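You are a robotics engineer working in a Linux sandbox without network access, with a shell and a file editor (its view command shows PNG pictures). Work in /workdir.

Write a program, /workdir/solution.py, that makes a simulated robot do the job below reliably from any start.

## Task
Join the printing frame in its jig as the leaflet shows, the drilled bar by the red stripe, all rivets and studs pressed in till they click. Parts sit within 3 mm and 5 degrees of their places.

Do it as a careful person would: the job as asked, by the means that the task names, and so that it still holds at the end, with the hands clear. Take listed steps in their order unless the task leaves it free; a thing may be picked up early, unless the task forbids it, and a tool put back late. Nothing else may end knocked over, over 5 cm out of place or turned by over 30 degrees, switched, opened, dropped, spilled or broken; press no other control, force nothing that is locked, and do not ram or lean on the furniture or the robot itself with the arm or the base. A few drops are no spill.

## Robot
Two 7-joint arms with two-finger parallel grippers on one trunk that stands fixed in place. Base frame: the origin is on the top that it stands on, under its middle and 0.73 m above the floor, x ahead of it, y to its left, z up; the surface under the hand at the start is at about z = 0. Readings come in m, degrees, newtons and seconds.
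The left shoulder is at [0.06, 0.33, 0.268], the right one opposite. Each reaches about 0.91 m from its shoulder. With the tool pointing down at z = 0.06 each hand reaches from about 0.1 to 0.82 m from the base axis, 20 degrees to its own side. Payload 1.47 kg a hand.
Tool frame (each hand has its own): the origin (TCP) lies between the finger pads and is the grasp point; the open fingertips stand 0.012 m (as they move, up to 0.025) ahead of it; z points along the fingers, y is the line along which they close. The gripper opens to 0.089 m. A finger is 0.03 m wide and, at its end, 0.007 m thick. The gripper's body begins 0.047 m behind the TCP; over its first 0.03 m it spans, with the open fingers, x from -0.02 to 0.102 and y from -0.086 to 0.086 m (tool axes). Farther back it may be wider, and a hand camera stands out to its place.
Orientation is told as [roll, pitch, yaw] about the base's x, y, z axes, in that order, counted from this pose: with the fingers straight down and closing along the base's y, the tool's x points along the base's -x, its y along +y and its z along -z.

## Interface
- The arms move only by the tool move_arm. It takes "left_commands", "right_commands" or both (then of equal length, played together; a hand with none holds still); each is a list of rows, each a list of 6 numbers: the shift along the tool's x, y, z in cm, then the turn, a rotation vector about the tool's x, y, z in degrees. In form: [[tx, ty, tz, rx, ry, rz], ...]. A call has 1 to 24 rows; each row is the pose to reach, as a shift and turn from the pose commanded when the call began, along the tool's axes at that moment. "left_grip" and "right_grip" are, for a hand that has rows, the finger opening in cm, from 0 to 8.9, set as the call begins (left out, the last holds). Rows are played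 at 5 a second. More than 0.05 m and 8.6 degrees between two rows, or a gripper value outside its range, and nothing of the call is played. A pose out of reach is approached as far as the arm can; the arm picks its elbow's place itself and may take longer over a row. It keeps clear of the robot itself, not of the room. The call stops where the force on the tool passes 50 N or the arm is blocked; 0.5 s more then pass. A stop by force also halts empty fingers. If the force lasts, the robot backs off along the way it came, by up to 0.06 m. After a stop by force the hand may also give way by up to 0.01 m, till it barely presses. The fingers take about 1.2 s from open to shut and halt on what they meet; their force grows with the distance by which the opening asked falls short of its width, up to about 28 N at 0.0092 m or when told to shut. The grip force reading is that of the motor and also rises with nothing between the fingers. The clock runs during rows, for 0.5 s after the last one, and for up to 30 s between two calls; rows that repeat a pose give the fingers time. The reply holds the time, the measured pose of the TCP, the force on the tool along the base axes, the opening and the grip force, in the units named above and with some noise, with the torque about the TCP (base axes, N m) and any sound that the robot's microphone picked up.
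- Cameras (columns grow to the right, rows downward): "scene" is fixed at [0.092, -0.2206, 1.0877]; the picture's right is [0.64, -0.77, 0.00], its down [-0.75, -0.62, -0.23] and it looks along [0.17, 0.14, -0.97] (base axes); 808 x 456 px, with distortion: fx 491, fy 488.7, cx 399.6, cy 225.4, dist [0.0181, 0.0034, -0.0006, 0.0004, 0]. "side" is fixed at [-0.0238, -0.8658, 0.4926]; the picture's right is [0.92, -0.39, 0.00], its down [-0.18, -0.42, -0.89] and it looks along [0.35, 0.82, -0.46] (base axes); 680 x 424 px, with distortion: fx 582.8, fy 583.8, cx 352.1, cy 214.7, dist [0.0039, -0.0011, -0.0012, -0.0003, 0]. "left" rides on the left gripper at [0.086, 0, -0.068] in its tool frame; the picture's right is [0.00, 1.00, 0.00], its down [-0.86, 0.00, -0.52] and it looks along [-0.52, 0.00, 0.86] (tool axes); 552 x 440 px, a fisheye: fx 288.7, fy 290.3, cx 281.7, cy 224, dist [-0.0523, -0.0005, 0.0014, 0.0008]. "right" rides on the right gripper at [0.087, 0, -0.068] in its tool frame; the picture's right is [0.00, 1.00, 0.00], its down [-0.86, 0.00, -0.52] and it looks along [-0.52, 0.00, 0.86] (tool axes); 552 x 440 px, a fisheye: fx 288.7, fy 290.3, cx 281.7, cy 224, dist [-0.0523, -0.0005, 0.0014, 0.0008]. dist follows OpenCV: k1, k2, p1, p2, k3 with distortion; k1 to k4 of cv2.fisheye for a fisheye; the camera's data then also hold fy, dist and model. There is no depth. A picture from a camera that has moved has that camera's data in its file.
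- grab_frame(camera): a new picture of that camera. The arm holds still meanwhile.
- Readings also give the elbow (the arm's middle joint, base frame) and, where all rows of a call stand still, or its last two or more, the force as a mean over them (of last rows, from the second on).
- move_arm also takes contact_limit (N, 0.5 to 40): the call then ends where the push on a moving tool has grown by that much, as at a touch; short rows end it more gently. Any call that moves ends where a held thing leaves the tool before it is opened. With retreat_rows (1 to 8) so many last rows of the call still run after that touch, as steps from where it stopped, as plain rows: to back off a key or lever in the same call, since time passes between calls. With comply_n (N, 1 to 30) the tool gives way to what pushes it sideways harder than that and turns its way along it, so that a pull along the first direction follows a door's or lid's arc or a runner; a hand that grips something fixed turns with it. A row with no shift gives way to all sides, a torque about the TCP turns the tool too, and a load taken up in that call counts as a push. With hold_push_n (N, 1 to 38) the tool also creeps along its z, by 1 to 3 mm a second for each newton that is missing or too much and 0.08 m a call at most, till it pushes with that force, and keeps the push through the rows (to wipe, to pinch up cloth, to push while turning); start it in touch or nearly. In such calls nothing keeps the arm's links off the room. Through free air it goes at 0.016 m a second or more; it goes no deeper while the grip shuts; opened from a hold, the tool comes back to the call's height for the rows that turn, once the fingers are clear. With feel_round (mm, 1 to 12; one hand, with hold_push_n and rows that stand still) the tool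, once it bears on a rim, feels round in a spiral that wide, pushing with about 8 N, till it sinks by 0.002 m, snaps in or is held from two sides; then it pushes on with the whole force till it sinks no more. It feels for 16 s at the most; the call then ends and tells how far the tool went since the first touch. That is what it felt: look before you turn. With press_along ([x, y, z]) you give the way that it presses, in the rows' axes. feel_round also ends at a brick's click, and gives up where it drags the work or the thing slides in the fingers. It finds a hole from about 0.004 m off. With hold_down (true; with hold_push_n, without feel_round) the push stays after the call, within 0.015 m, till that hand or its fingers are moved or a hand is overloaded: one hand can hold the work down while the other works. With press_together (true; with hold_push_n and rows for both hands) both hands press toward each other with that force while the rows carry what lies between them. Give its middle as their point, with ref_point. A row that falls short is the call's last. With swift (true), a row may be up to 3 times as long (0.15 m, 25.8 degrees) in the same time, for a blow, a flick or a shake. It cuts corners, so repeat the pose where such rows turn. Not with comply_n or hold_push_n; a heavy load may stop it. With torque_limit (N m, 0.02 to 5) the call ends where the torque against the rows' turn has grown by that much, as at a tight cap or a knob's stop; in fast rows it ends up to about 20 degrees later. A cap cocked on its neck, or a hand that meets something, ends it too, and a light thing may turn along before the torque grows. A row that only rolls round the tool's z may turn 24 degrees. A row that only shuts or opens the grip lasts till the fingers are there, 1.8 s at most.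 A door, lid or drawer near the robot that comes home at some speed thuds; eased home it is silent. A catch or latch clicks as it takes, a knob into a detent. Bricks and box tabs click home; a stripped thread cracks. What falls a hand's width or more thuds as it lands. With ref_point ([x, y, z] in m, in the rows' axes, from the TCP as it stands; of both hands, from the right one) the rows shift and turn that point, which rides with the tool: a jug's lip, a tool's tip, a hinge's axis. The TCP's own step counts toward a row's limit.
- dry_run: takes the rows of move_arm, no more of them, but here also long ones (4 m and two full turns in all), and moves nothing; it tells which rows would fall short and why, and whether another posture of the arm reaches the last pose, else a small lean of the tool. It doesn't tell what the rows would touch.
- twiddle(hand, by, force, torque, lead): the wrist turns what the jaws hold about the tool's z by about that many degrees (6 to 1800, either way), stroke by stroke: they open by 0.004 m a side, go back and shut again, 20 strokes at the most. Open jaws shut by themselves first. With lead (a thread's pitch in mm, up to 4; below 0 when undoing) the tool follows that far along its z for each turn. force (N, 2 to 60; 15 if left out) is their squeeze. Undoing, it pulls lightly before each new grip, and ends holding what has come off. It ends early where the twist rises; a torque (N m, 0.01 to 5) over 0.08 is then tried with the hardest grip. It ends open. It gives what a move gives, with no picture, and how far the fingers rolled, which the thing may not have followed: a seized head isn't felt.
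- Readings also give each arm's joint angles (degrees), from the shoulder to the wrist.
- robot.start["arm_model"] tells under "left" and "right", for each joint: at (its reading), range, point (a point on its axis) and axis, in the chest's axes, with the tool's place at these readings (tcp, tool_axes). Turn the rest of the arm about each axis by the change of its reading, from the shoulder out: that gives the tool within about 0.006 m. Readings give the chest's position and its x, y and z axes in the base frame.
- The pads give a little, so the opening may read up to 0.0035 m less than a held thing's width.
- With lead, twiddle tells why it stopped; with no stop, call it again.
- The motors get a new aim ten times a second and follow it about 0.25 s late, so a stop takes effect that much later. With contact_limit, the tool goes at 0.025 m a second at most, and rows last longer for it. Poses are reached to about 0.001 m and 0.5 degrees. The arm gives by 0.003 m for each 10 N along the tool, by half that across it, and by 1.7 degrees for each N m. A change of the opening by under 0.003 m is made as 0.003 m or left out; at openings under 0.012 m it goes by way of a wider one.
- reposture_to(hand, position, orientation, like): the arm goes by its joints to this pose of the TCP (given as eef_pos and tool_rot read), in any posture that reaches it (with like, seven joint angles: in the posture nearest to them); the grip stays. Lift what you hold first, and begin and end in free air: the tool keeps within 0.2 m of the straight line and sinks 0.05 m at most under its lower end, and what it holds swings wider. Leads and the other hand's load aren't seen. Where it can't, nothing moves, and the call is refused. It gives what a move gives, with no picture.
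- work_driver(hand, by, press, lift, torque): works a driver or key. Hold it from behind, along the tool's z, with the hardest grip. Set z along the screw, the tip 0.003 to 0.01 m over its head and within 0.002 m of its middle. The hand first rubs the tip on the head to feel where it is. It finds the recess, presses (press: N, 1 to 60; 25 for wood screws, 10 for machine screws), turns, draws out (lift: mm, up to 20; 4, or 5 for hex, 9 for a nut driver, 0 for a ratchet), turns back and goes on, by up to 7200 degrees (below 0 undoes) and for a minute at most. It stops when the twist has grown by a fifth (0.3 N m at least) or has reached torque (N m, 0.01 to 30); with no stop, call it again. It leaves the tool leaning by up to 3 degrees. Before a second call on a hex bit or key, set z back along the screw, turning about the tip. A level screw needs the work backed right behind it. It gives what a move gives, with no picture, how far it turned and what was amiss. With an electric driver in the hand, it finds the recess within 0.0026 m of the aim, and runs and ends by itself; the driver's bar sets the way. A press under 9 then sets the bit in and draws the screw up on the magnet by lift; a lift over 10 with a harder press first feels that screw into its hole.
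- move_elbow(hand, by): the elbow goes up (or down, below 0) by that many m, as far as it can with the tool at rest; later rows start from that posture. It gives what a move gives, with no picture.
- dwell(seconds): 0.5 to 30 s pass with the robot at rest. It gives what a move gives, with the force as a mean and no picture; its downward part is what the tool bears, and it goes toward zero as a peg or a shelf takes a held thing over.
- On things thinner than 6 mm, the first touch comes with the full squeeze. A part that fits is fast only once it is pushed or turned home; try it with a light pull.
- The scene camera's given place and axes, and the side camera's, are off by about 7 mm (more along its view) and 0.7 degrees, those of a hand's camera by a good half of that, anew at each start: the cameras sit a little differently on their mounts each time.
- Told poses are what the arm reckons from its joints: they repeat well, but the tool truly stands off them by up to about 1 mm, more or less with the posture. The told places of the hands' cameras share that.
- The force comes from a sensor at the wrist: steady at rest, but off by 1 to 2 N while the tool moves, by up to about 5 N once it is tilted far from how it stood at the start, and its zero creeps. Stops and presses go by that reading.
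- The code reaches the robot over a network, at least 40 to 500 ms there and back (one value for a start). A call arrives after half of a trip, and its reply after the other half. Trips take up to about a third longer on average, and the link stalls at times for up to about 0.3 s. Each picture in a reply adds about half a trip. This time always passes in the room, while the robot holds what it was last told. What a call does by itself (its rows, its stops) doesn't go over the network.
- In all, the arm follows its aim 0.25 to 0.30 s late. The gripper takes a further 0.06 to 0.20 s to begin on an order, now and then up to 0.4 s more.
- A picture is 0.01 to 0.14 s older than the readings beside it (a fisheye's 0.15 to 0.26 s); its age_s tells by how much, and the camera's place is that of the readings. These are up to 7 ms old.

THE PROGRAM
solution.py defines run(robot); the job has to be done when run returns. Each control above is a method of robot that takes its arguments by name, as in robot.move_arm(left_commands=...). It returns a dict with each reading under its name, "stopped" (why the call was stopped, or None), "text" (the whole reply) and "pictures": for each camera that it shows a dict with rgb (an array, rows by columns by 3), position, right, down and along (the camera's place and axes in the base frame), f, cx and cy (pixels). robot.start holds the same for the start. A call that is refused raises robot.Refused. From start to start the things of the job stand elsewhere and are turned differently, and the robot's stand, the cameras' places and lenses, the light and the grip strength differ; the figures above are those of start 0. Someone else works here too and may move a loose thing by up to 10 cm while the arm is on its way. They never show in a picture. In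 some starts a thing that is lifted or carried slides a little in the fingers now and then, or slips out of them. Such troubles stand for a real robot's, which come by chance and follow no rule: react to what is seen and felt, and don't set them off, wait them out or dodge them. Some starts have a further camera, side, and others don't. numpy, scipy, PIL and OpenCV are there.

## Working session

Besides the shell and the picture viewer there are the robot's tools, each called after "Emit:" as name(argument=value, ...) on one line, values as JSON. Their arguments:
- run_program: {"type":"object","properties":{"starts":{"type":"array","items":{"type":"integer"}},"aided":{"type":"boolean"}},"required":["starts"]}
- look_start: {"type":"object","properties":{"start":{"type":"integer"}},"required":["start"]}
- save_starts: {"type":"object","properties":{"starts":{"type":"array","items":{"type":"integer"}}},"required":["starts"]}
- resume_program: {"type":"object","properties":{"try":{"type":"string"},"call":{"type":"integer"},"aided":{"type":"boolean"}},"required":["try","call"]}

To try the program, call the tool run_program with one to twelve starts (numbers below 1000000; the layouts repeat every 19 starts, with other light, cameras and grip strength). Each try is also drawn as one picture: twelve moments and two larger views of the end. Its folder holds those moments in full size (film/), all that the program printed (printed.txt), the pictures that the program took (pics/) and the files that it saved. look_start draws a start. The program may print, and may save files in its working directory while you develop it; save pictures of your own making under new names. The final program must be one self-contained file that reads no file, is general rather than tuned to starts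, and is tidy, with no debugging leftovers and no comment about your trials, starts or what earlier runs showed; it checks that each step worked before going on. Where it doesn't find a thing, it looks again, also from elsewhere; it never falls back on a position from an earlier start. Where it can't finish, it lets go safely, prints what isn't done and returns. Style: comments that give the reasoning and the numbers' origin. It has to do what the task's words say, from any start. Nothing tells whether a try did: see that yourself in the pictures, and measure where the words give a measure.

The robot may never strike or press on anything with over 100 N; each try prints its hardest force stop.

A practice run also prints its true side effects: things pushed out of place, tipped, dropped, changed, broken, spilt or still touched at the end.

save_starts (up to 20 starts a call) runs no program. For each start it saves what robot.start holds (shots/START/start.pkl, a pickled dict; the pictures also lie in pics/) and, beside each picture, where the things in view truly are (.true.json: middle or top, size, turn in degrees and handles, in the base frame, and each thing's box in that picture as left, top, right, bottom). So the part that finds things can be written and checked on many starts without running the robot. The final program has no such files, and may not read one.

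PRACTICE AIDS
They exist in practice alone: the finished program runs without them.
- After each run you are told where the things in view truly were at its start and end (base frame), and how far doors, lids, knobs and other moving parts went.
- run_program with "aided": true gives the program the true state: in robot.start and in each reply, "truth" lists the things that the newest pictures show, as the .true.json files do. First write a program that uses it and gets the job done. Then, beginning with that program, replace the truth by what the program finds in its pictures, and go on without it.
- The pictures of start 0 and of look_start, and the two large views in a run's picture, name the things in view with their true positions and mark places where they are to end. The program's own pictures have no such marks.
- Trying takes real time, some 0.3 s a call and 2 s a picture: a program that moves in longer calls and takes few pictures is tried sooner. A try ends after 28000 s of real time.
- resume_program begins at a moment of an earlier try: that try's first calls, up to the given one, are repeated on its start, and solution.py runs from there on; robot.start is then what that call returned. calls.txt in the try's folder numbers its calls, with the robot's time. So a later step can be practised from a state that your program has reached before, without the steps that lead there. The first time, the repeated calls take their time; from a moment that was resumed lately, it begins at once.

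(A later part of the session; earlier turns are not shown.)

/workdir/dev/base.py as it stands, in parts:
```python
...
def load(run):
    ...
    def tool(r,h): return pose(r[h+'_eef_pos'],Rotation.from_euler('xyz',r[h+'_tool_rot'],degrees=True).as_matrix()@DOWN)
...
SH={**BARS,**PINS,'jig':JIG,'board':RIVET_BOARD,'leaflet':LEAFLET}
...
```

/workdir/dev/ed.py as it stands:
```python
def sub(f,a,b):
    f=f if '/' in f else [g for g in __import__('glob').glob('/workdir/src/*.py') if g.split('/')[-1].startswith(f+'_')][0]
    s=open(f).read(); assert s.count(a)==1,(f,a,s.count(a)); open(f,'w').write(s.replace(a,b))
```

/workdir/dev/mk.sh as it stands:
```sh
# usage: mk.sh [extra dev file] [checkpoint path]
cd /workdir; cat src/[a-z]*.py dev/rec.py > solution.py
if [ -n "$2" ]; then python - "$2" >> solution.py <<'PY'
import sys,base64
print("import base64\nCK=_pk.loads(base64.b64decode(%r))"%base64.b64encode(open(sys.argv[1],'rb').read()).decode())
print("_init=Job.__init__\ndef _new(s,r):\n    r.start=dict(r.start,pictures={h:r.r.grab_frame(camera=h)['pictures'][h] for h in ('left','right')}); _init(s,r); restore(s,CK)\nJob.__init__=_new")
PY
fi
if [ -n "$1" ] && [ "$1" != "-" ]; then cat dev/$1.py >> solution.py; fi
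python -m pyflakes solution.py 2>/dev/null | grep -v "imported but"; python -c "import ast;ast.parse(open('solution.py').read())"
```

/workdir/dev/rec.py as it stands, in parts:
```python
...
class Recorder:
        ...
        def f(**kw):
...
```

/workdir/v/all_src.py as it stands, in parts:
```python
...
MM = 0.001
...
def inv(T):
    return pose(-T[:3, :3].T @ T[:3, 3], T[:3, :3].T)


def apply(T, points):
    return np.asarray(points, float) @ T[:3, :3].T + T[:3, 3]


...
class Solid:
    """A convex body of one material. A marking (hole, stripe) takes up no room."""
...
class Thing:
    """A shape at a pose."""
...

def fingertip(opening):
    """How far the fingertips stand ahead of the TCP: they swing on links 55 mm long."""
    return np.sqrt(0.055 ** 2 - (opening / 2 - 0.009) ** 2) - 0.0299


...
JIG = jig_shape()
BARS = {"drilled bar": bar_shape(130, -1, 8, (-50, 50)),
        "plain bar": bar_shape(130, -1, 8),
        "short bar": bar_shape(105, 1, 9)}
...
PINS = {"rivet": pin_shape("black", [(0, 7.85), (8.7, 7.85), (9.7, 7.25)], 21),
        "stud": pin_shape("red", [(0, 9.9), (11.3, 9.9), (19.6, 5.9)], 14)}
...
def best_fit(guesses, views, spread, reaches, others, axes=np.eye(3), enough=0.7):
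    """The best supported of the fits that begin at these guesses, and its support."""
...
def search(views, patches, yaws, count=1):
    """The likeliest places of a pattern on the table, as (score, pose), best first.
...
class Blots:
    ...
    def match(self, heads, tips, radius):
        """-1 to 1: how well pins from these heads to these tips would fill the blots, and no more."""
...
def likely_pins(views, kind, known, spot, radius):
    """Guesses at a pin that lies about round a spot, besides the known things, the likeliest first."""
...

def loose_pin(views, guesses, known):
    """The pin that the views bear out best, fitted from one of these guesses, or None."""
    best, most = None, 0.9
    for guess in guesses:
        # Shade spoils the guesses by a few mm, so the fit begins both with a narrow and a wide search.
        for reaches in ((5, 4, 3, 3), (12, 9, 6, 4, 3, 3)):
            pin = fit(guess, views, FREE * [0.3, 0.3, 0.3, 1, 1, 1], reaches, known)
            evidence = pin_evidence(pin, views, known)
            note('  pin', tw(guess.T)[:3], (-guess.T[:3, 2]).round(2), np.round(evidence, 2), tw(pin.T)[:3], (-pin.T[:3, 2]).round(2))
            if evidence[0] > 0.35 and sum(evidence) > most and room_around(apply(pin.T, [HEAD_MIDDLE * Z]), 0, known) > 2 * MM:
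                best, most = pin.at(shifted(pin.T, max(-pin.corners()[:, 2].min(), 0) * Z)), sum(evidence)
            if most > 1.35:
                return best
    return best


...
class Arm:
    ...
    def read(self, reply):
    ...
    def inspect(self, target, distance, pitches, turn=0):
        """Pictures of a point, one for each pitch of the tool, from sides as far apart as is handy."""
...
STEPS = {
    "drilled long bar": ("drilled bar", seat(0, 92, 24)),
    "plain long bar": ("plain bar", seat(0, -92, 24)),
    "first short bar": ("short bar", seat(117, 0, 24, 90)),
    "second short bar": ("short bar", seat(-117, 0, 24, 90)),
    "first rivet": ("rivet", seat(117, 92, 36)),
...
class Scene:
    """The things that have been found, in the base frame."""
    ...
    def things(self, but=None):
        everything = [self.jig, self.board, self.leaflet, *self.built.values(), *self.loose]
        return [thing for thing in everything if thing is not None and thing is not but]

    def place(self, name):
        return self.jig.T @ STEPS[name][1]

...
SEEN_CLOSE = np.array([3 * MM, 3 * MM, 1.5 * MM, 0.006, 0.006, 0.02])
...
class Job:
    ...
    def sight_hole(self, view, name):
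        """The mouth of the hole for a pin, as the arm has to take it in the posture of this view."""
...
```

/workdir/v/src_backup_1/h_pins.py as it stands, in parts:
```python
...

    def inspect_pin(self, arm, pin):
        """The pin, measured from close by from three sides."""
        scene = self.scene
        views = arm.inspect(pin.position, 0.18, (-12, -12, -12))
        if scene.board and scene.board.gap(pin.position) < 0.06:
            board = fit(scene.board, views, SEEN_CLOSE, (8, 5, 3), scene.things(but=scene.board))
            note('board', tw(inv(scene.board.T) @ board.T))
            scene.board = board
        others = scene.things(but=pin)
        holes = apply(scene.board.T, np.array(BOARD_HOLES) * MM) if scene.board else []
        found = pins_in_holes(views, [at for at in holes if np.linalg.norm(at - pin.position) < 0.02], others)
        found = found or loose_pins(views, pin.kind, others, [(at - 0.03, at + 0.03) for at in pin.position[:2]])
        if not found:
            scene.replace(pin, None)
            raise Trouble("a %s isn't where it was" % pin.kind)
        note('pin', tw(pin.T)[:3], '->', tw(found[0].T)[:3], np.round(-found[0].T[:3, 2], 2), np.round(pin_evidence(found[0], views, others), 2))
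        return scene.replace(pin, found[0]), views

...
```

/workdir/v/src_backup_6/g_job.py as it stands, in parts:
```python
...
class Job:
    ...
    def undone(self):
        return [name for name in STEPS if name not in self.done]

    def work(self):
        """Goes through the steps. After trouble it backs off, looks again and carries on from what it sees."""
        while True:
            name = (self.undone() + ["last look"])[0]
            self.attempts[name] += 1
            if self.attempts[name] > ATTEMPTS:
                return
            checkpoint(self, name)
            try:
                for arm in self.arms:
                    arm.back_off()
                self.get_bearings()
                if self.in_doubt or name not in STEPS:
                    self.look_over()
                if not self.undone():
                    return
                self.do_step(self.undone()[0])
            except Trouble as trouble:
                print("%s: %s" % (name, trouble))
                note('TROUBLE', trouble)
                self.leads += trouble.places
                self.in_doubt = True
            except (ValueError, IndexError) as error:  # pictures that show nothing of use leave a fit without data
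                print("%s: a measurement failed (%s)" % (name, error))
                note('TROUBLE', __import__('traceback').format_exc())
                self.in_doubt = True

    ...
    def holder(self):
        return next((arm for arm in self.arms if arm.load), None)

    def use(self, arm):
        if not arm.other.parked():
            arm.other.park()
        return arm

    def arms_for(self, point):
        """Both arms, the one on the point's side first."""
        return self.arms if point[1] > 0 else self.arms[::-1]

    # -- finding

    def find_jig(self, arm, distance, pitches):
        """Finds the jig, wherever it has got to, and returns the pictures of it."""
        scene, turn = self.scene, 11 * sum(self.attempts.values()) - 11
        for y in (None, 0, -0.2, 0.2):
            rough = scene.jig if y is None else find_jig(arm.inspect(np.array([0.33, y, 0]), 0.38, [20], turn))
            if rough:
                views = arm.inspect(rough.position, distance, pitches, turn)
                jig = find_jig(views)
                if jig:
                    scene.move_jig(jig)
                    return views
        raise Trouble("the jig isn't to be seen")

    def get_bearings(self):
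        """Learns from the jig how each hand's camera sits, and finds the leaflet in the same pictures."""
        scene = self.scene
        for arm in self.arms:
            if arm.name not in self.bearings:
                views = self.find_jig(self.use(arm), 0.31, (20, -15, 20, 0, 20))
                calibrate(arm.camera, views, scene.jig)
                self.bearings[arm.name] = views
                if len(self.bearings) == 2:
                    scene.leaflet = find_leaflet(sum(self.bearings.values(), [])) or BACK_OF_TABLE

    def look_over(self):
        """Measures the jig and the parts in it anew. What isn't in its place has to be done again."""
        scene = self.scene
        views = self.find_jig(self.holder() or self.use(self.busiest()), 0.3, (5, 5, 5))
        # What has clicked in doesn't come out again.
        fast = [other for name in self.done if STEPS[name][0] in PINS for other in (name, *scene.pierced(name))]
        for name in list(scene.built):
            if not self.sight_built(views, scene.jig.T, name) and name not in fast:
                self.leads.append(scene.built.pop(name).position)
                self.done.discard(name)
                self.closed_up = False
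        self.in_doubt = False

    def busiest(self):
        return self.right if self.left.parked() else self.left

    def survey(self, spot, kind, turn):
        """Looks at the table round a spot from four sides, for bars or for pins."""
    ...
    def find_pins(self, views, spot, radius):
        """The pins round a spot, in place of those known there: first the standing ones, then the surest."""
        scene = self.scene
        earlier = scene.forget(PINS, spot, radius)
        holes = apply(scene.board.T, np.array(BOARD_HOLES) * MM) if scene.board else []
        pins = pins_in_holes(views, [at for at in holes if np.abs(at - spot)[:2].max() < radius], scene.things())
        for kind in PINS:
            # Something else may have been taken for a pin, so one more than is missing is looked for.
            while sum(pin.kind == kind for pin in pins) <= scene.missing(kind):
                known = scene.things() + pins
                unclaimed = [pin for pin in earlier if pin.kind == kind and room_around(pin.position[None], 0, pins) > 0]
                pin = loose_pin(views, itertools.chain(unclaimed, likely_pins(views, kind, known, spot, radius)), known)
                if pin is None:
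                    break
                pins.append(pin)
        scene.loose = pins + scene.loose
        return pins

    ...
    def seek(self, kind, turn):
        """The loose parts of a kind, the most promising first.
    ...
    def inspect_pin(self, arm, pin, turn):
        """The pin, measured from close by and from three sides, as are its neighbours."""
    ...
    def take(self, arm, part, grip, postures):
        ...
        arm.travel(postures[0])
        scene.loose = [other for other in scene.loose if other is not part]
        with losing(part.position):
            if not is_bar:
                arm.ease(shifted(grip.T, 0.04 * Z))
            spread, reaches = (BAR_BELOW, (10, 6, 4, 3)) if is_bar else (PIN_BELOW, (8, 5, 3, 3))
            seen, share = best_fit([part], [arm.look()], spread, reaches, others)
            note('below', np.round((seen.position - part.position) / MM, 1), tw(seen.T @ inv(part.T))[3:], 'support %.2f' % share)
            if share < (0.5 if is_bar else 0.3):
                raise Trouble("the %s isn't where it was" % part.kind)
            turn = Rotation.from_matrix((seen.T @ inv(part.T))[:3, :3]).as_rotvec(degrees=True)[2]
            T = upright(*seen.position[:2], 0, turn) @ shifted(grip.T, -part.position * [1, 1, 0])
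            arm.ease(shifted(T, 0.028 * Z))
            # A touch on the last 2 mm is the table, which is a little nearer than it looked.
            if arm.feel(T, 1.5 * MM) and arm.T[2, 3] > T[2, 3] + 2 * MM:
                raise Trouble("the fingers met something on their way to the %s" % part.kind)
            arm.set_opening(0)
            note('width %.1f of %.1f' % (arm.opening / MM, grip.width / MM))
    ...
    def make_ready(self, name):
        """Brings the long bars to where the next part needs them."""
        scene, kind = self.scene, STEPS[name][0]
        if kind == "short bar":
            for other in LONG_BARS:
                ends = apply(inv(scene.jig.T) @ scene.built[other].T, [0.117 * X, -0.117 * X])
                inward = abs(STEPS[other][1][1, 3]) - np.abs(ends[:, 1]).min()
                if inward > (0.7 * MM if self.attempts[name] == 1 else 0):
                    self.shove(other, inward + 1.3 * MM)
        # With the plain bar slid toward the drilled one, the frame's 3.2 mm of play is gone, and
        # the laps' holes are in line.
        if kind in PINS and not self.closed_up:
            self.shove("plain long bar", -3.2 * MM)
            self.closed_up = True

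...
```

View /workdir/v/a.png

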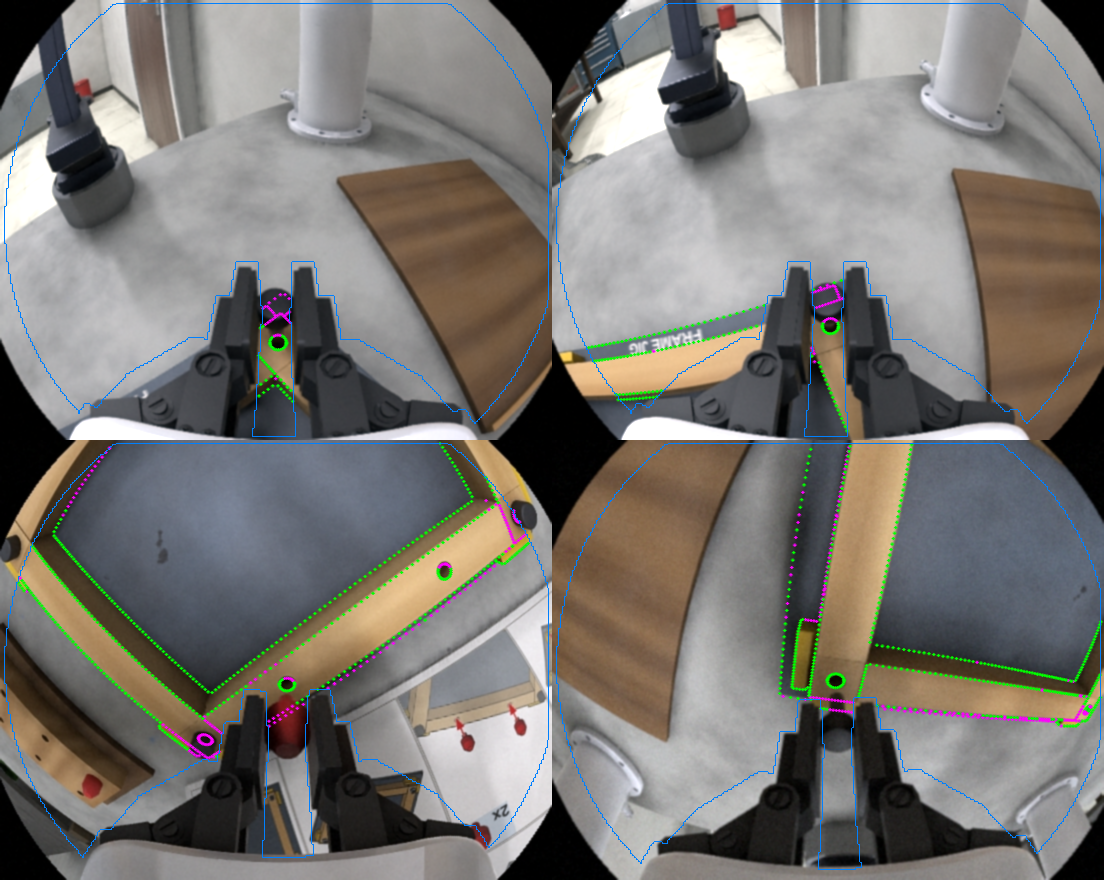

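```bash
cd /workdir && cat > dev/t_sight2.py <<'E'
exec(open('dev/base.py').read())
def note(*a): pass
def combined(sc):
    solids=JIG+[Solid(apply(inv(sc.jig.T)@bar.T,s.corners)/MM,s.material,s.marking) for bar in sc.built.values() if bar.kind in BARS for s in bar.solids]
    return Thing('jig',solids,sc.jig.T)
rows=[]
for run in sorted(glob.glob('runs/018*')):
    name=run.split('/')[-1]+'/'
    st,C,V=load(name)
    cks=sorted(int(f.split('_')[-1][:-4]) for f in glob.glob(run+'/ck_*.pkl'))
    L=open(run+'/trace.txt').read().split('\n'); pic=None; step_=None; inhand=False
    for l in L:
        m=re.match(r'  \[\d+ picture (\d+)',l)
        if m: pic=int(m.group(1)); inhand=False
        if '=====' in l: step_=re.search(r'===== (.*) \d+ t=',l).group(1); 
        if ' in hand ' in l: inhand=True
        m=re.search(r'# (\d+) jig .*support ([\d.]+)',l)
        if m and inhand and ('rivet' in step_ or 'stud' in step_):
            n=int(m.group(1)); ck=min([c for c in cks if c>n],default=cks[-1])
            K=pickle.load(open(f'{run}/ck_{ck}.pkl','rb'))
            for h in C: C[h].mount=K['arms'][h]['mount']
            job=Job.__new__(Job); sc=job.scene=Scene(); up=lambda t: Thing(t[0],SH[t[0]],t[1])
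            K0=pickle.load(open(f'{run}/ck_{max(c for c in cks if c<n)}.pkl','rb'))
            src=K0 if step_!='first rivet' else K
            sc.jig=up(src['jig']); built={k:up(t) for k,t in src['built'].items() if k!=step_}; v=V[pic]
            kind=STEPS[step_][0]
            res=[]
            for mode in (0,1):
                sc.built=dict(built)
                if mode==0: jig,share=best_fit([sc.jig],[v],SEEN_CLOSE,(8,5,3,3),sc.things(but=sc.jig))
                else: jig,share=best_fit([combined(sc)],[v],SEEN_CLOSE,(8,5,3,3),[t for t in sc.built.values() if t.kind in PINS])
                job.sight_jig=lambda view:jig.T
                res.append((share,job.sight_hole(v,step_)[:3,3],jig.T))
            print(name,pic,step_,'z %.2f'%v.tool[2,2],'share %.2f %.2f'%(res[0][0],res[1][0]),'diff',((res[1][1]-res[0][1])/MM).round(1),'to prior',((res[0][1]-sc.place(step_)[:3,3])/MM).round(1),((res[1][1]-sc.place(step_)[:3,3])/MM).round(1),flush=True)
E
python dev/t_sight2.py 2>&1 | cut -c1-170
```

```text
018_start54/ 41 first rivet z -1.00 share 0.68 0.84 diff [-0.1  0.  -0.1] to prior [ 1.   0.7 -0.2] [ 0.9  0.7 -0.3]
018_start54/ 48 second rivet z -0.41 share 0.57 0.55 diff [ 0.1  0.6 -0.1] to prior [ 1.3 -0.  -0.1] [ 1.4  0.5 -0.2]
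018_start54/ 55 third rivet z -0.41 share 0.57 0.70 diff [ 0.1  0.3 -0.7] to prior [1.1 0.4 0.3] [ 1.2  0.7 -0.5]
018_start55/ 41 first rivet z -1.00 share 0.76 0.81 diff [-0.3  0.  -0.5] to prior [1.4 0.3 1.1] [1.1 0.3 0.5]
018_start55/ 48 second rivet z -0.41 share 0.64 0.67 diff [0.1 0.6 0.1] to prior [ 1.  -0.8  0. ] [ 1.1 -0.2  0.1]
018_start55/ 59 third rivet z -0.41 share 0.53 0.74 diff [ 0.   0.1 -0.1] to prior [0.2 0.7 1.4] [0.2 0.8 1.3]
018_start55/ 70 fourth rivet z -0.41 share 0.63 0.78 diff [-0.  -0.1 -0. ] to prior [ 1.   0.5 -0.1] [ 1.   0.3 -0.1]
018_start55/ 77 first stud z -1.00 share 0.83 0.83 diff [0.  0.  0.1] to prior [0.9 1.1 0.7] [0.9 1.2 0.8]
018_start55/ 84 second stud z -1.00 share 0.63 0.80 diff [ 0.3 -0.1 -0.8] to prior [0.3 0.9 0.9] [0.6 0.8 0.1]
018_start56/ 41 first rivet z -0.24 share 0.75 0.83 diff [-0.2  0.4 -0.7] to prior [ 1.9 -0.3  1.3] [1.7 0.1 0.5]
018_start56/ 48 second rivet z -0.41 share 0.59 0.75 diff [0.1 0.2 0.5] to prior [ 1.5  0.1 -0.1] [1.6 0.3 0.4]
018_start56/ 59 third rivet z -0.41 share 0.65 0.75 diff [-0.   0.4 -0.8] to prior [1.1 0.4 0.5] [ 1.1  0.7 -0.2]
018_start56/ 81 fourth rivet z -0.41 share 0.61 0.75 diff [-0.  -0.  -0.2] to prior [ 1.6  0.1 -0.2] [ 1.6  0.1 -0.4]
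018_start56/ 88 first stud z -1.00 share 0.79 0.84 diff [-0.   0.   0.1] to prior [0.9 1.3 0.5] [0.9 1.4 0.5]
018_start56/ 95 second stud z -1.00 share 0.78 0.73 diff [ 0.   0.  -0.1] to prior [ 0.8  0.9 -0.1] [ 0.8  0.9 -0.1]
018_start57/ 41 first rivet z -1.00 share 0.77 0.83 diff [-0. -0. -0.] to prior [ 0.5 -0.2 -0.4] [ 0.4 -0.2 -0.4]
018_start57/ 52 second rivet z -0.40 share 0.60 0.83 diff [-0.2  0.  -0.8] to prior [ 1.5 -0.1 -0. ] [ 1.3 -0.1 -0.8]
018_start57/ 59 third rivet z -0.41 share 0.67 0.79 diff [-0.   0.5 -1.3] to prior [ 0.1 -0.2  0.5] [ 0.1  0.3 -0.7]
018_start57/ 70 fourth rivet z -0.41 share 0.57 0.60 diff [0.2 0.7 0.6] to prior [ 1.  -0.2 -0. ] [1.2 0.4 0.6]
018_start57/ 77 first stud z -1.00 share 0.67 0.80 diff [0.1 0.  0.2] to prior [ 0.8  0.2 -0.2] [ 0.8  0.3 -0. ]
018_start57/ 84 second stud z -1.00 share 0.68 0.79 diff [-0.  0. -0.] to prior [1.  0.4 0. ] [1.  0.4 0. ]
018_start58/ 41 first rivet z -1.00 share 0.78 0.79 diff [ 1.1 -0.5  1. ] to prior [ 0.9  1.1 -0.8] [2.  0.7 0.2]
018_start58/ 48 second rivet z -0.41 share 0.63 0.77 diff [0.1 0.4 0.2] to prior [ 0.8 -0.7  0.3] [ 0.9 -0.3  0.5]
018_start58/ 55 third rivet z -0.41 share 0.38 0.75 diff [-0.2  0.6  1.4] to prior [ 0.   0.6 -0.2] [-0.2  1.1  1.1]
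018_start58/ 70 fourth rivet z -0.41 share 0.60 0.78 diff [ 0.3 -1.   1.5] to prior [ 1.9  0.1 -1.2] [ 2.3 -0.9  0.4]
018_start58/ 77 first stud z -1.00 share 0.80 0.79 diff [ 0.3  0.2 -1.2] to prior [1.  0.8 2.3] [1.3 0.9 1. ]
018_start58/ 84 second stud z -1.00 share 0.44 0.78 diff [-0.  -0.1 -0. ] to prior [0.6 0.8 1. ] [0.5 0.7 1. ]
018_start59/ 41 first rivet z -1.00 share 0.00 0.77 diff [ 0.4 -0.1  0. ] to prior [ 0.5  0.4 -0. ] [0.9 0.2 0. ]
018_start59/ 48 second rivet z -0.93 share 0.49 0.66 diff [ 0.4  0.7 -0.5] to prior [ 0.9 -0.1  0.2] [ 1.3  0.6 -0.3]
018_start59/ 58 third rivet z -0.41 share 0.41 0.69 diff [0.  0.7 0.7] to prior [ 0.6 -0.2 -0.1] [0.6 0.5 0.7]
018_start59/ 69 fourth rivet z -0.41 share 0.62 0.66 diff [-0.1  0.5 -0.5] to prior [0.6 0.3 0.8] [0.6 0.7 0.3]
018_start59/ 76 first stud z -1.00 share 0.00 0.74 diff [0.  0.5 0.5] to prior [ 1.   0.1 -0. ] [1.  0.6 0.5]
018_start59/ 83 second stud z -1.00 share 0.80 0.76 diff [ 0.1 -0.  -0.3] to prior [0.3 0.6 0.9] [0.3 0.6 0.6]
018_start60/ 41 first rivet z -1.00 share 0.61 0.81 diff [-0.1 -0.3  0.5] to prior [ 0.7  0.  -1. ] [ 0.6 -0.2 -0.5]
018_start60/ 48 second rivet z -0.94 share 0.77 0.76 diff [-1.6  0.5 -1.6] to prior [2.6 0.  0.5] [ 1.   0.5 -1.1]
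018_start60/ 55 third rivet z -0.93 share 0.66 0.82 diff [ 1.   0.8 -1. ] to prior [ 0.9 -1.  -0.2] [ 1.9 -0.2 -1.1]
018_start60/ 62 fourth rivet z -0.41 share 0.59 0.65 diff [0.  0.2 0.3] to prior [ 0.8  0.2 -0.1] [0.8 0.4 0.2]
018_start60/ 69 first stud z -1.00 share 0.80 0.84 diff [0.  0.2 0.4] to prior [ 0.8  0.3 -0.1] [0.8 0.5 0.3]
018_start60/ 76 second stud z -1.00 share 0.82 0.83 diff [ 0.4  0.1 -0.6] to prior [ 0.6 -0.3  0.4] [ 1.  -0.2 -0.2]
018_start61/ 41 first rivet z -1.00 share 0.34 0.82 diff [0.1 0.1 0.3] to prior [ 0.5  0.1 -0.5] [ 0.6  0.3 -0.2]
018_start61/ 48 second rivet z -0.24 share 0.04 0.54 diff [-0.5 -1.  -1.5] to prior [1.4 1.4 0.2] [ 0.9  0.4 -1.2]
018_start61/ 52 second rivet z -0.24 share 0.04 0.55 diff [-0.5 -1.  -1.6] to prior [1.6 1.6 0.2] [ 1.   0.6 -1.3]
018_start61/ 60 second rivet z -0.41 share 0.59 0.73 diff [-0.  -0.2 -0.2] to prior [ 0.8 -0.  -0. ] [ 0.8 -0.2 -0.2]
018_start61/ 67 third rivet z -0.41 share 0.51 0.80 diff [-0.   0.2  0.1] to prior [0.7 0.2 0.1] [0.7 0.4 0.1]
018_start61/ 74 fourth rivet z -0.41 share 0.66 0.82 diff [ 0.2 -0.2  0.8] to prior [ 0.4  0.4 -0.5] [0.6 0.2 0.3]
018_start61/ 81 first stud z -1.00 share 0.66 0.75 diff [ 0.1  0.1 -0.4] to prior [ 0.3 -0.4  0.7] [ 0.4 -0.4  0.3]
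018_start61/ 88 second stud z -1.00 share 0.80 0.83 diff [ 0.5 -0.  -0.8] to prior [ 0.2 -0.7  0.3] [ 0.7 -0.7 -0.4]
018_start62/ 41 first rivet z -0.94 share 0.70 0.74 diff [-0.1  0.1 -0.1] to prior [ 1.3 -0.6  0.2] [ 1.2 -0.5  0. ]
018_start62/ 48 second rivet z -0.41 share 0.59 0.61 diff [-0.1 -0.2 -0.2] to prior [ 1.3 -0.  -0.1] [ 1.2 -0.3 -0.2]
018_start62/ 59 third rivet z -0.41 share 0.66 0.76 diff [-0.1  0.6 -1.1] to prior [ 0.7 -0.5  0.4] [ 0.6  0.1 -0.6]
018_start62/ 70 fourth rivet z -0.41 share 0.58 0.81 diff [ 0.  -0.2  0. ] to prior [ 0.9 -0.2 -0.3] [ 0.9 -0.4 -0.3]
018_start62/ 77 first stud z -1.00 share 0.62 0.79 diff [-0.1 -0.2  0.1] to prior [0.6 0.1 0.5] [ 0.5 -0.1  0.6]
018_start62/ 84 second stud z -1.00 share 0.82 0.82 diff [ 0.3  0.  -0.6] to prior [0.3 0.5 0.5] [ 0.6  0.5 -0.1]
018_start63/ 41 first rivet z -1.00 share 0.30 0.84 diff [-0.1  0.  -0.2] to prior [0.9 0.6 0. ] [ 0.7  0.7 -0.2]
018_start63/ 48 second rivet z -1.00 share 0.42 0.68 diff [0.1 0.  0.2] to prior [1.3 0.  0. ] [1.5 0.1 0.3]
018_start63/ 55 third rivet z -0.40 share 0.60 0.73 diff [-0.1  0.7  1.3] to prior [ 0.9  0.6 -0.2] [0.8 1.4 1.1]
018_start63/ 66 fourth rivet z -0.41 share 0.60 0.71 diff [ 0.3 -0.5  1.3] to prior [ 0.8  0.4 -1.9] [ 1.1 -0.1 -0.5]
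018_start63/ 73 first stud z -1.00 share 0.75 0.75 diff [ 0.1  0.1 -0.4] to prior [0.7 0.2 1.2] [0.7 0.3 0.8]
018_start63/ 80 second stud z -1.00 share 0.80 0.77 diff [0.2 0.1 0.4] to prior [ 1.1  0.3 -0.2] [1.3 0.4 0.2]
018_start64/ 41 first rivet z -1.00 share 0.70 0.76 diff [-0.   0.   0.1] to prior [-0.6  0.6 -1.4] [-0.7  0.6 -1.4]
018_start64/ 51 second rivet z -1.00 share 0.56 0.77 diff [-0.  -0.1 -0.2] to prior [-0.1  1.4  0.6] [-0.1  1.4  0.5]
018_start64/ 58 third rivet z -1.00 share 0.59 0.75 diff [ 0.1 -0.1  0.2] to prior [ 0.1  0.5 -0.4] [ 0.1  0.4 -0.2]
018_start64/ 65 fourth rivet z -0.41 share 0.57 0.73 diff [-0.1 -0.   0.5] to prior [0.  0.  0.4] [-0.1 -0.   1. ]
018_start64/ 72 first stud z -1.00 share 0.68 0.74 diff [-0.4  0.3 -1. ] to prior [ 1.  -0.2  1.2] [0.6 0.1 0.2]
018_start64/ 79 second stud z -1.00 share 0.74 0.74 diff [ 0.1 -0.3 -0.5] to prior [ 0.7  0.6 -0. ] [ 0.8  0.3 -0.5]
018_start65/ 41 first rivet z -1.00 share 0.24 0.79 diff [-0.7  0.2 -1.4] to prior [ 0.7  0.3 -0. ] [ 0.1  0.5 -1.4]
018_start65/ 52 second rivet z -0.41 share 0.64 0.76 diff [-0.4 -0.  -1.6] to prior [1.7 0.  0.2] [ 1.2 -0.  -1.5]
018_start65/ 63 third rivet z -0.41 share 0.58 0.72 diff [-0.1  0.4  0.5] to prior [ 1.2  0.2 -0. ] [1.1 0.7 0.5]
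018_start65/ 74 fourth rivet z -0.41 share 0.57 0.79 diff [ 0.1 -0.2  0.4] to prior [ 0.5  0.5 -0.2] [0.6 0.3 0.2]
018_start65/ 81 first stud z -1.00 share 0.64 0.79 diff [ 0.2 -0.2 -0.5] to prior [0.2 0.5 0.4] [ 0.4  0.3 -0.1]
018_start65/ 88 second stud z -1.00 share 0.78 0.82 diff [-0.  -0.2 -0.4] to prior [1.  0.7 0.4] [ 1.   0.4 -0. ]
```

```bash
cd /workdir && cat dev/ed.py && python - <<'E'
exec(open('dev/ed.py').read())
sub('b_','''

def fingertip(opening):''','''
    def joined(self, others):
        """This thing and some others as a single one."""
        solids = [Solid(apply(inv(self.T) @ other.T, solid.corners) / MM, solid.material, solid.marking)
                  for other in others for solid in other.solids]
        return Thing(self.kind, self.solids + solids, self.T)


def fingertip(opening):''')
sub('g','''        scene = self.scene
        jig, share = best_fit([scene.jig], [view], SEEN_CLOSE, (8, 5, 3, 3), scene.things(but=scene.jig))
''','''        scene = self.scene
        # The frame hides most of the jig. Once its bars lie fast, they are fitted along with it.
        bars = [part for part in scene.built.values() if part.kind in BARS and self.closed_up]
        others = [thing for thing in scene.things(but=scene.jig) if thing not in bars]
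        jig, share = best_fit([scene.jig.joined(bars)], [view], SEEN_CLOSE, (8, 5, 3, 3), others)
''')
sub('g','''    def work(self):''','''    def retries(self):
        """How often the present step has been begun before."""
        return self.attempts[(self.undone() + ["last look"])[0]] - 1

    def work(self):''')
sub('dd','''def loose_pin(views, guesses, known):
    """The pin that the views bear out best, fitted from one of these guesses, or None."""
    best, most = None, 0.9
''','''def loose_pin(views, guesses, known, least):
    """The best of the pins that are fitted from these guesses and have this much evidence, or None."""
    best, most = None, least
''')
sub('g','''        for kind in PINS:
            # Something else may''','''        # A pin in deep shade shows little of its outline, so a step that drags on asks for less.
        least = 0.9 - 0.05 * np.clip(self.retries() - 2, 0, 6)
        for kind in PINS:
            # Something else may''')
sub('g','''                pin = loose_pin(views, itertools.chain(unclaimed, likely_pins(views, kind, known, spot, radius)), known)
''','''                guesses = itertools.chain(unclaimed, likely_pins(views, kind, known, spot, radius))
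                pin = loose_pin(views, guesses, known, least)
''')
sub('g','''            if share < (0.5 if is_bar else 0.3):
''','''            # The hand's own shade may hide a pin that has just been measured, so each miss asks for less.
            if share < (0.5 if is_bar else 0.3 / self.misses):
''')
E
grep -n "turn" src/g_job.py | grep -v return
```

```text
def sub(f,a,b):
    f=f if '/' in f else [g for g in __import__('glob').glob('/workdir/src/*.py') if g.split('/')[-1].startswith(f+'_')][0]
    s=open(f).read(); assert s.count(a)==1,(f,a,s.count(a)); open(f,'w').write(s.replace(a,b))
108:        scene, turn = self.scene, 11 * sum(self.attempts.values()) - 11
110:            rough = scene.jig if y is None else find_jig(arm.inspect(np.array([0.33, y, 0]), 0.38, [20], turn))
112:                views = arm.inspect(rough.position, distance, pitches, turn)
146:    def survey(self, spot, kind, turn):
150:        views = self.use(self.arms_for(spot)[0]).inspect(spot, 0.32, (0, 0, 0, 0), turn)
184:    def seek(self, kind, turn):
198:            self.survey(spot, kind, turn)
203:    def inspect_pin(self, arm, pin, turn):
206:        views = self.use(arm).inspect(pin.position, 0.18, (-12, -12, -12), turn)
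279:        guesses = [load.at(view.tool @ pad @ pose((x * MM, 0, z * MM), rot(Y, turn)) @ inv(pad) @ load.T)
280:                   for x, z, turn in slides]
335:        """Takes a part for a step, to put it in or else to lay it down better. Returns the arm that has it."""
336:        kind, turn = STEPS[name][0], 11 * self.attempts[name] - 11
337:        part = self.seek(kind, turn)[0]
342:                part = self.inspect_pin(arm, part, turn)
365:            turn = Rotation.from_matrix((seen.T @ inv(part.T))[:3, :3]).as_rotvec(degrees=True)[2]
366:            T = upright(*seen.position[:2], 0, turn) @ shifted(grip.T, -part.position * [1, 1, 0])
384:        """Draws a pin out of a spot that is too tight for the fingers. Returns whether there was a way."""
405:        """Lays the held part on a free spot, turned toward the way in which it is best taken."""Traceback (most recent call last):
  File "<stdin>", line 2, in <module>
  File "<string>", line 2, in sub
IndexError: list index out of range
```

```bash
cd /workdir && python - <<'E'
exec(open('dev/ed.py').read())
sub('b','''

def fingertip(opening):''','''
    def joined(self, others):
        """This thing and some others as a single one."""
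        solids = [Solid(apply(inv(self.T) @ other.T, solid.corners) / MM, solid.material, solid.marking)
                  for other in others for solid in other.solids]
        return Thing(self.kind, self.solids + solids, self.T)


def fingertip(opening):''')
sub('g','''        scene = self.scene
        jig, share = best_fit([scene.jig], [view], SEEN_CLOSE, (8, 5, 3, 3), scene.things(but=scene.jig))
''','''        scene = self.scene
        # The frame hides most of the jig. Once its bars lie fast, they are fitted along with it.
        bars = [part for part in scene.built.values() if part.kind in BARS and self.closed_up]
        others = [thing for thing in scene.things(but=scene.jig) if thing not in bars]
        jig, share = best_fit([scene.jig.joined(bars)], [view], SEEN_CLOSE, (8, 5, 3, 3), others)
''')
sub('g','''    def work(self):''','''    def present_step(self):
        return (self.undone() + ["last look"])[0]

    def retries(self):
        return self.attempts[self.present_step()] - 1

    def work(self):''')
sub('g','''            name = (self.undone() + ["last look"])[0]
''','''            name = self.present_step()
''')
sub('dd','''def loose_pin(views, guesses, known):
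    """The pin that the views bear out best, fitted from one of these guesses, or None."""
    best, most = None, 0.9
''','''def loose_pin(views, guesses, known, least):
    """The best of the pins that are fitted from these guesses and have this much evidence, or None."""
    best, most = None, least
''')
sub('g','''        for kind in PINS:
            # Something else may''','''        # A pin in deep shade shows little of its outline, so a step that drags on asks for less.
        least = 0.9 - 0.05 * np.clip(self.retries() - 2, 0, 6)
        for kind in PINS:
            # Something else may''')
sub('g','''                pin = loose_pin(views, itertools.chain(unclaimed, likely_pins(views, kind, known, spot, radius)), known)
''','''                guesses = itertools.chain(unclaimed, likely_pins(views, kind, known, spot, radius))
                pin = loose_pin(views, guesses, known, least)
''')
sub('g','''            if share < (0.5 if is_bar else 0.3):
''','''            # The hand's own shade may hide a pin that has just been measured, so each miss asks for less.
            if share < (0.5 if is_bar else 0.3 / self.misses):
''')
# looking
sub('g','''    # -- finding

    def find_jig(self, arm, distance, pitches):
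        """Finds the jig, wherever it has got to, and returns the pictures of it."""
        scene, turn = self.scene, 11 * sum(self.attempts.values()) - 11
        for y in (None, 0, -0.2, 0.2):
            rough = scene.jig if y is None else find_jig(arm.inspect(np.array([0.33, y, 0]), 0.38, [20], turn))
            if rough:
                views = arm.inspect(rough.position, distance, pitches, turn)
''','''    # -- finding

    def pictures(self, arm, target, distance, pitches):
        """Views of a point. Each new attempt at a step takes them from other sides."""
        return self.use(arm).inspect(np.array(target), distance, pitches, 11 * self.retries())

    def find_jig(self, arm, distance, pitches):
        """Finds the jig, wherever it has got to, and returns the pictures of it."""
        scene = self.scene
        for y in (None, 0, -0.2, 0.2):
            rough = scene.jig if y is None else find_jig(self.pictures(arm, (0.33, y, 0), 0.38, [20]))
            if rough:
                views = self.pictures(arm, rough.position, distance, pitches)
''')
sub('g','self.find_jig(self.use(arm), 0.31,','self.find_jig(arm, 0.31,')
sub('g','self.find_jig(self.holder() or self.use(self.busiest()), 0.3,','self.find_jig(self.holder() or self.busiest(), 0.3,')
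sub('g','def survey(self, spot, kind, turn):','def survey(self, spot, kind):')
sub('g','self.use(self.arms_for(spot)[0]).inspect(spot, 0.32, (0, 0, 0, 0), turn)','self.pictures(self.arms_for(spot)[0], spot, 0.32, (0, 0, 0, 0))')
sub('g','def seek(self, kind, turn):','def seek(self, kind):')
sub('g','self.survey(spot, kind, turn)','self.survey(spot, kind)')
sub('g','def inspect_pin(self, arm, pin, turn):','def inspect_pin(self, arm, pin):')
sub('g','self.use(arm).inspect(pin.position, 0.18, (-12, -12, -12), turn)','self.pictures(arm, pin.position, 0.18, (-12, -12, -12))')
sub('g','''        kind, turn = STEPS[name][0], 11 * self.attempts[name] - 11
        part = self.seek(kind, turn)[0]
''','''        kind = STEPS[name][0]
        part = self.seek(kind)[0]
''')
sub('g','self.inspect_pin(arm, part, turn)','self.inspect_pin(arm, part)')
sub('g','(0.7 * MM if self.attempts[name] == 1 else 0)','(0 if self.retries() else 0.7 * MM)')
E
grep -n "loose_pin\|\.survey(\|inspect_pin(" dev/*.py | head; sh dev/mk.sh; grep -n "all(self.doubt" src/g_job.py
```

```text
dev/t11.py:5:        p=loose_pin(views,'rivet',known+pins,spot,r)
dev/t14.py:14:        known=[jig,b,leaf]+studs; pin=loose_pin(views,'rivet',known,P,0.045)
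dev/t14.py:17:        print('   second:',loose_pin(views,'rivet',known+[pin],P,0.045))
dev/t16.py:16:    p=loose_pin([V[k] for k in vs],'rivet',sc.things(),P,0.045); print(p and tw(p.T))
dev/t19.py:7:    p=loose_pin(vs,likely_pins(vs,'rivet',known,pin.position,0.045),known)
dev/t21.py:5:pin=job.inspect_pin(arm,[p for p in sc.loose if p.kind=='stud'][0],0); oth=sc.things(but=pin)
dev/t8.py:15:        for q in loose_pins(near,'rivet',oth,[(P[0]-.03,P[0]+.03),(P[1]-.03,P[1]+.03)]):
208:        while self.leads or (spots and all(self.doubt(part) == 4 for part in known())):
```

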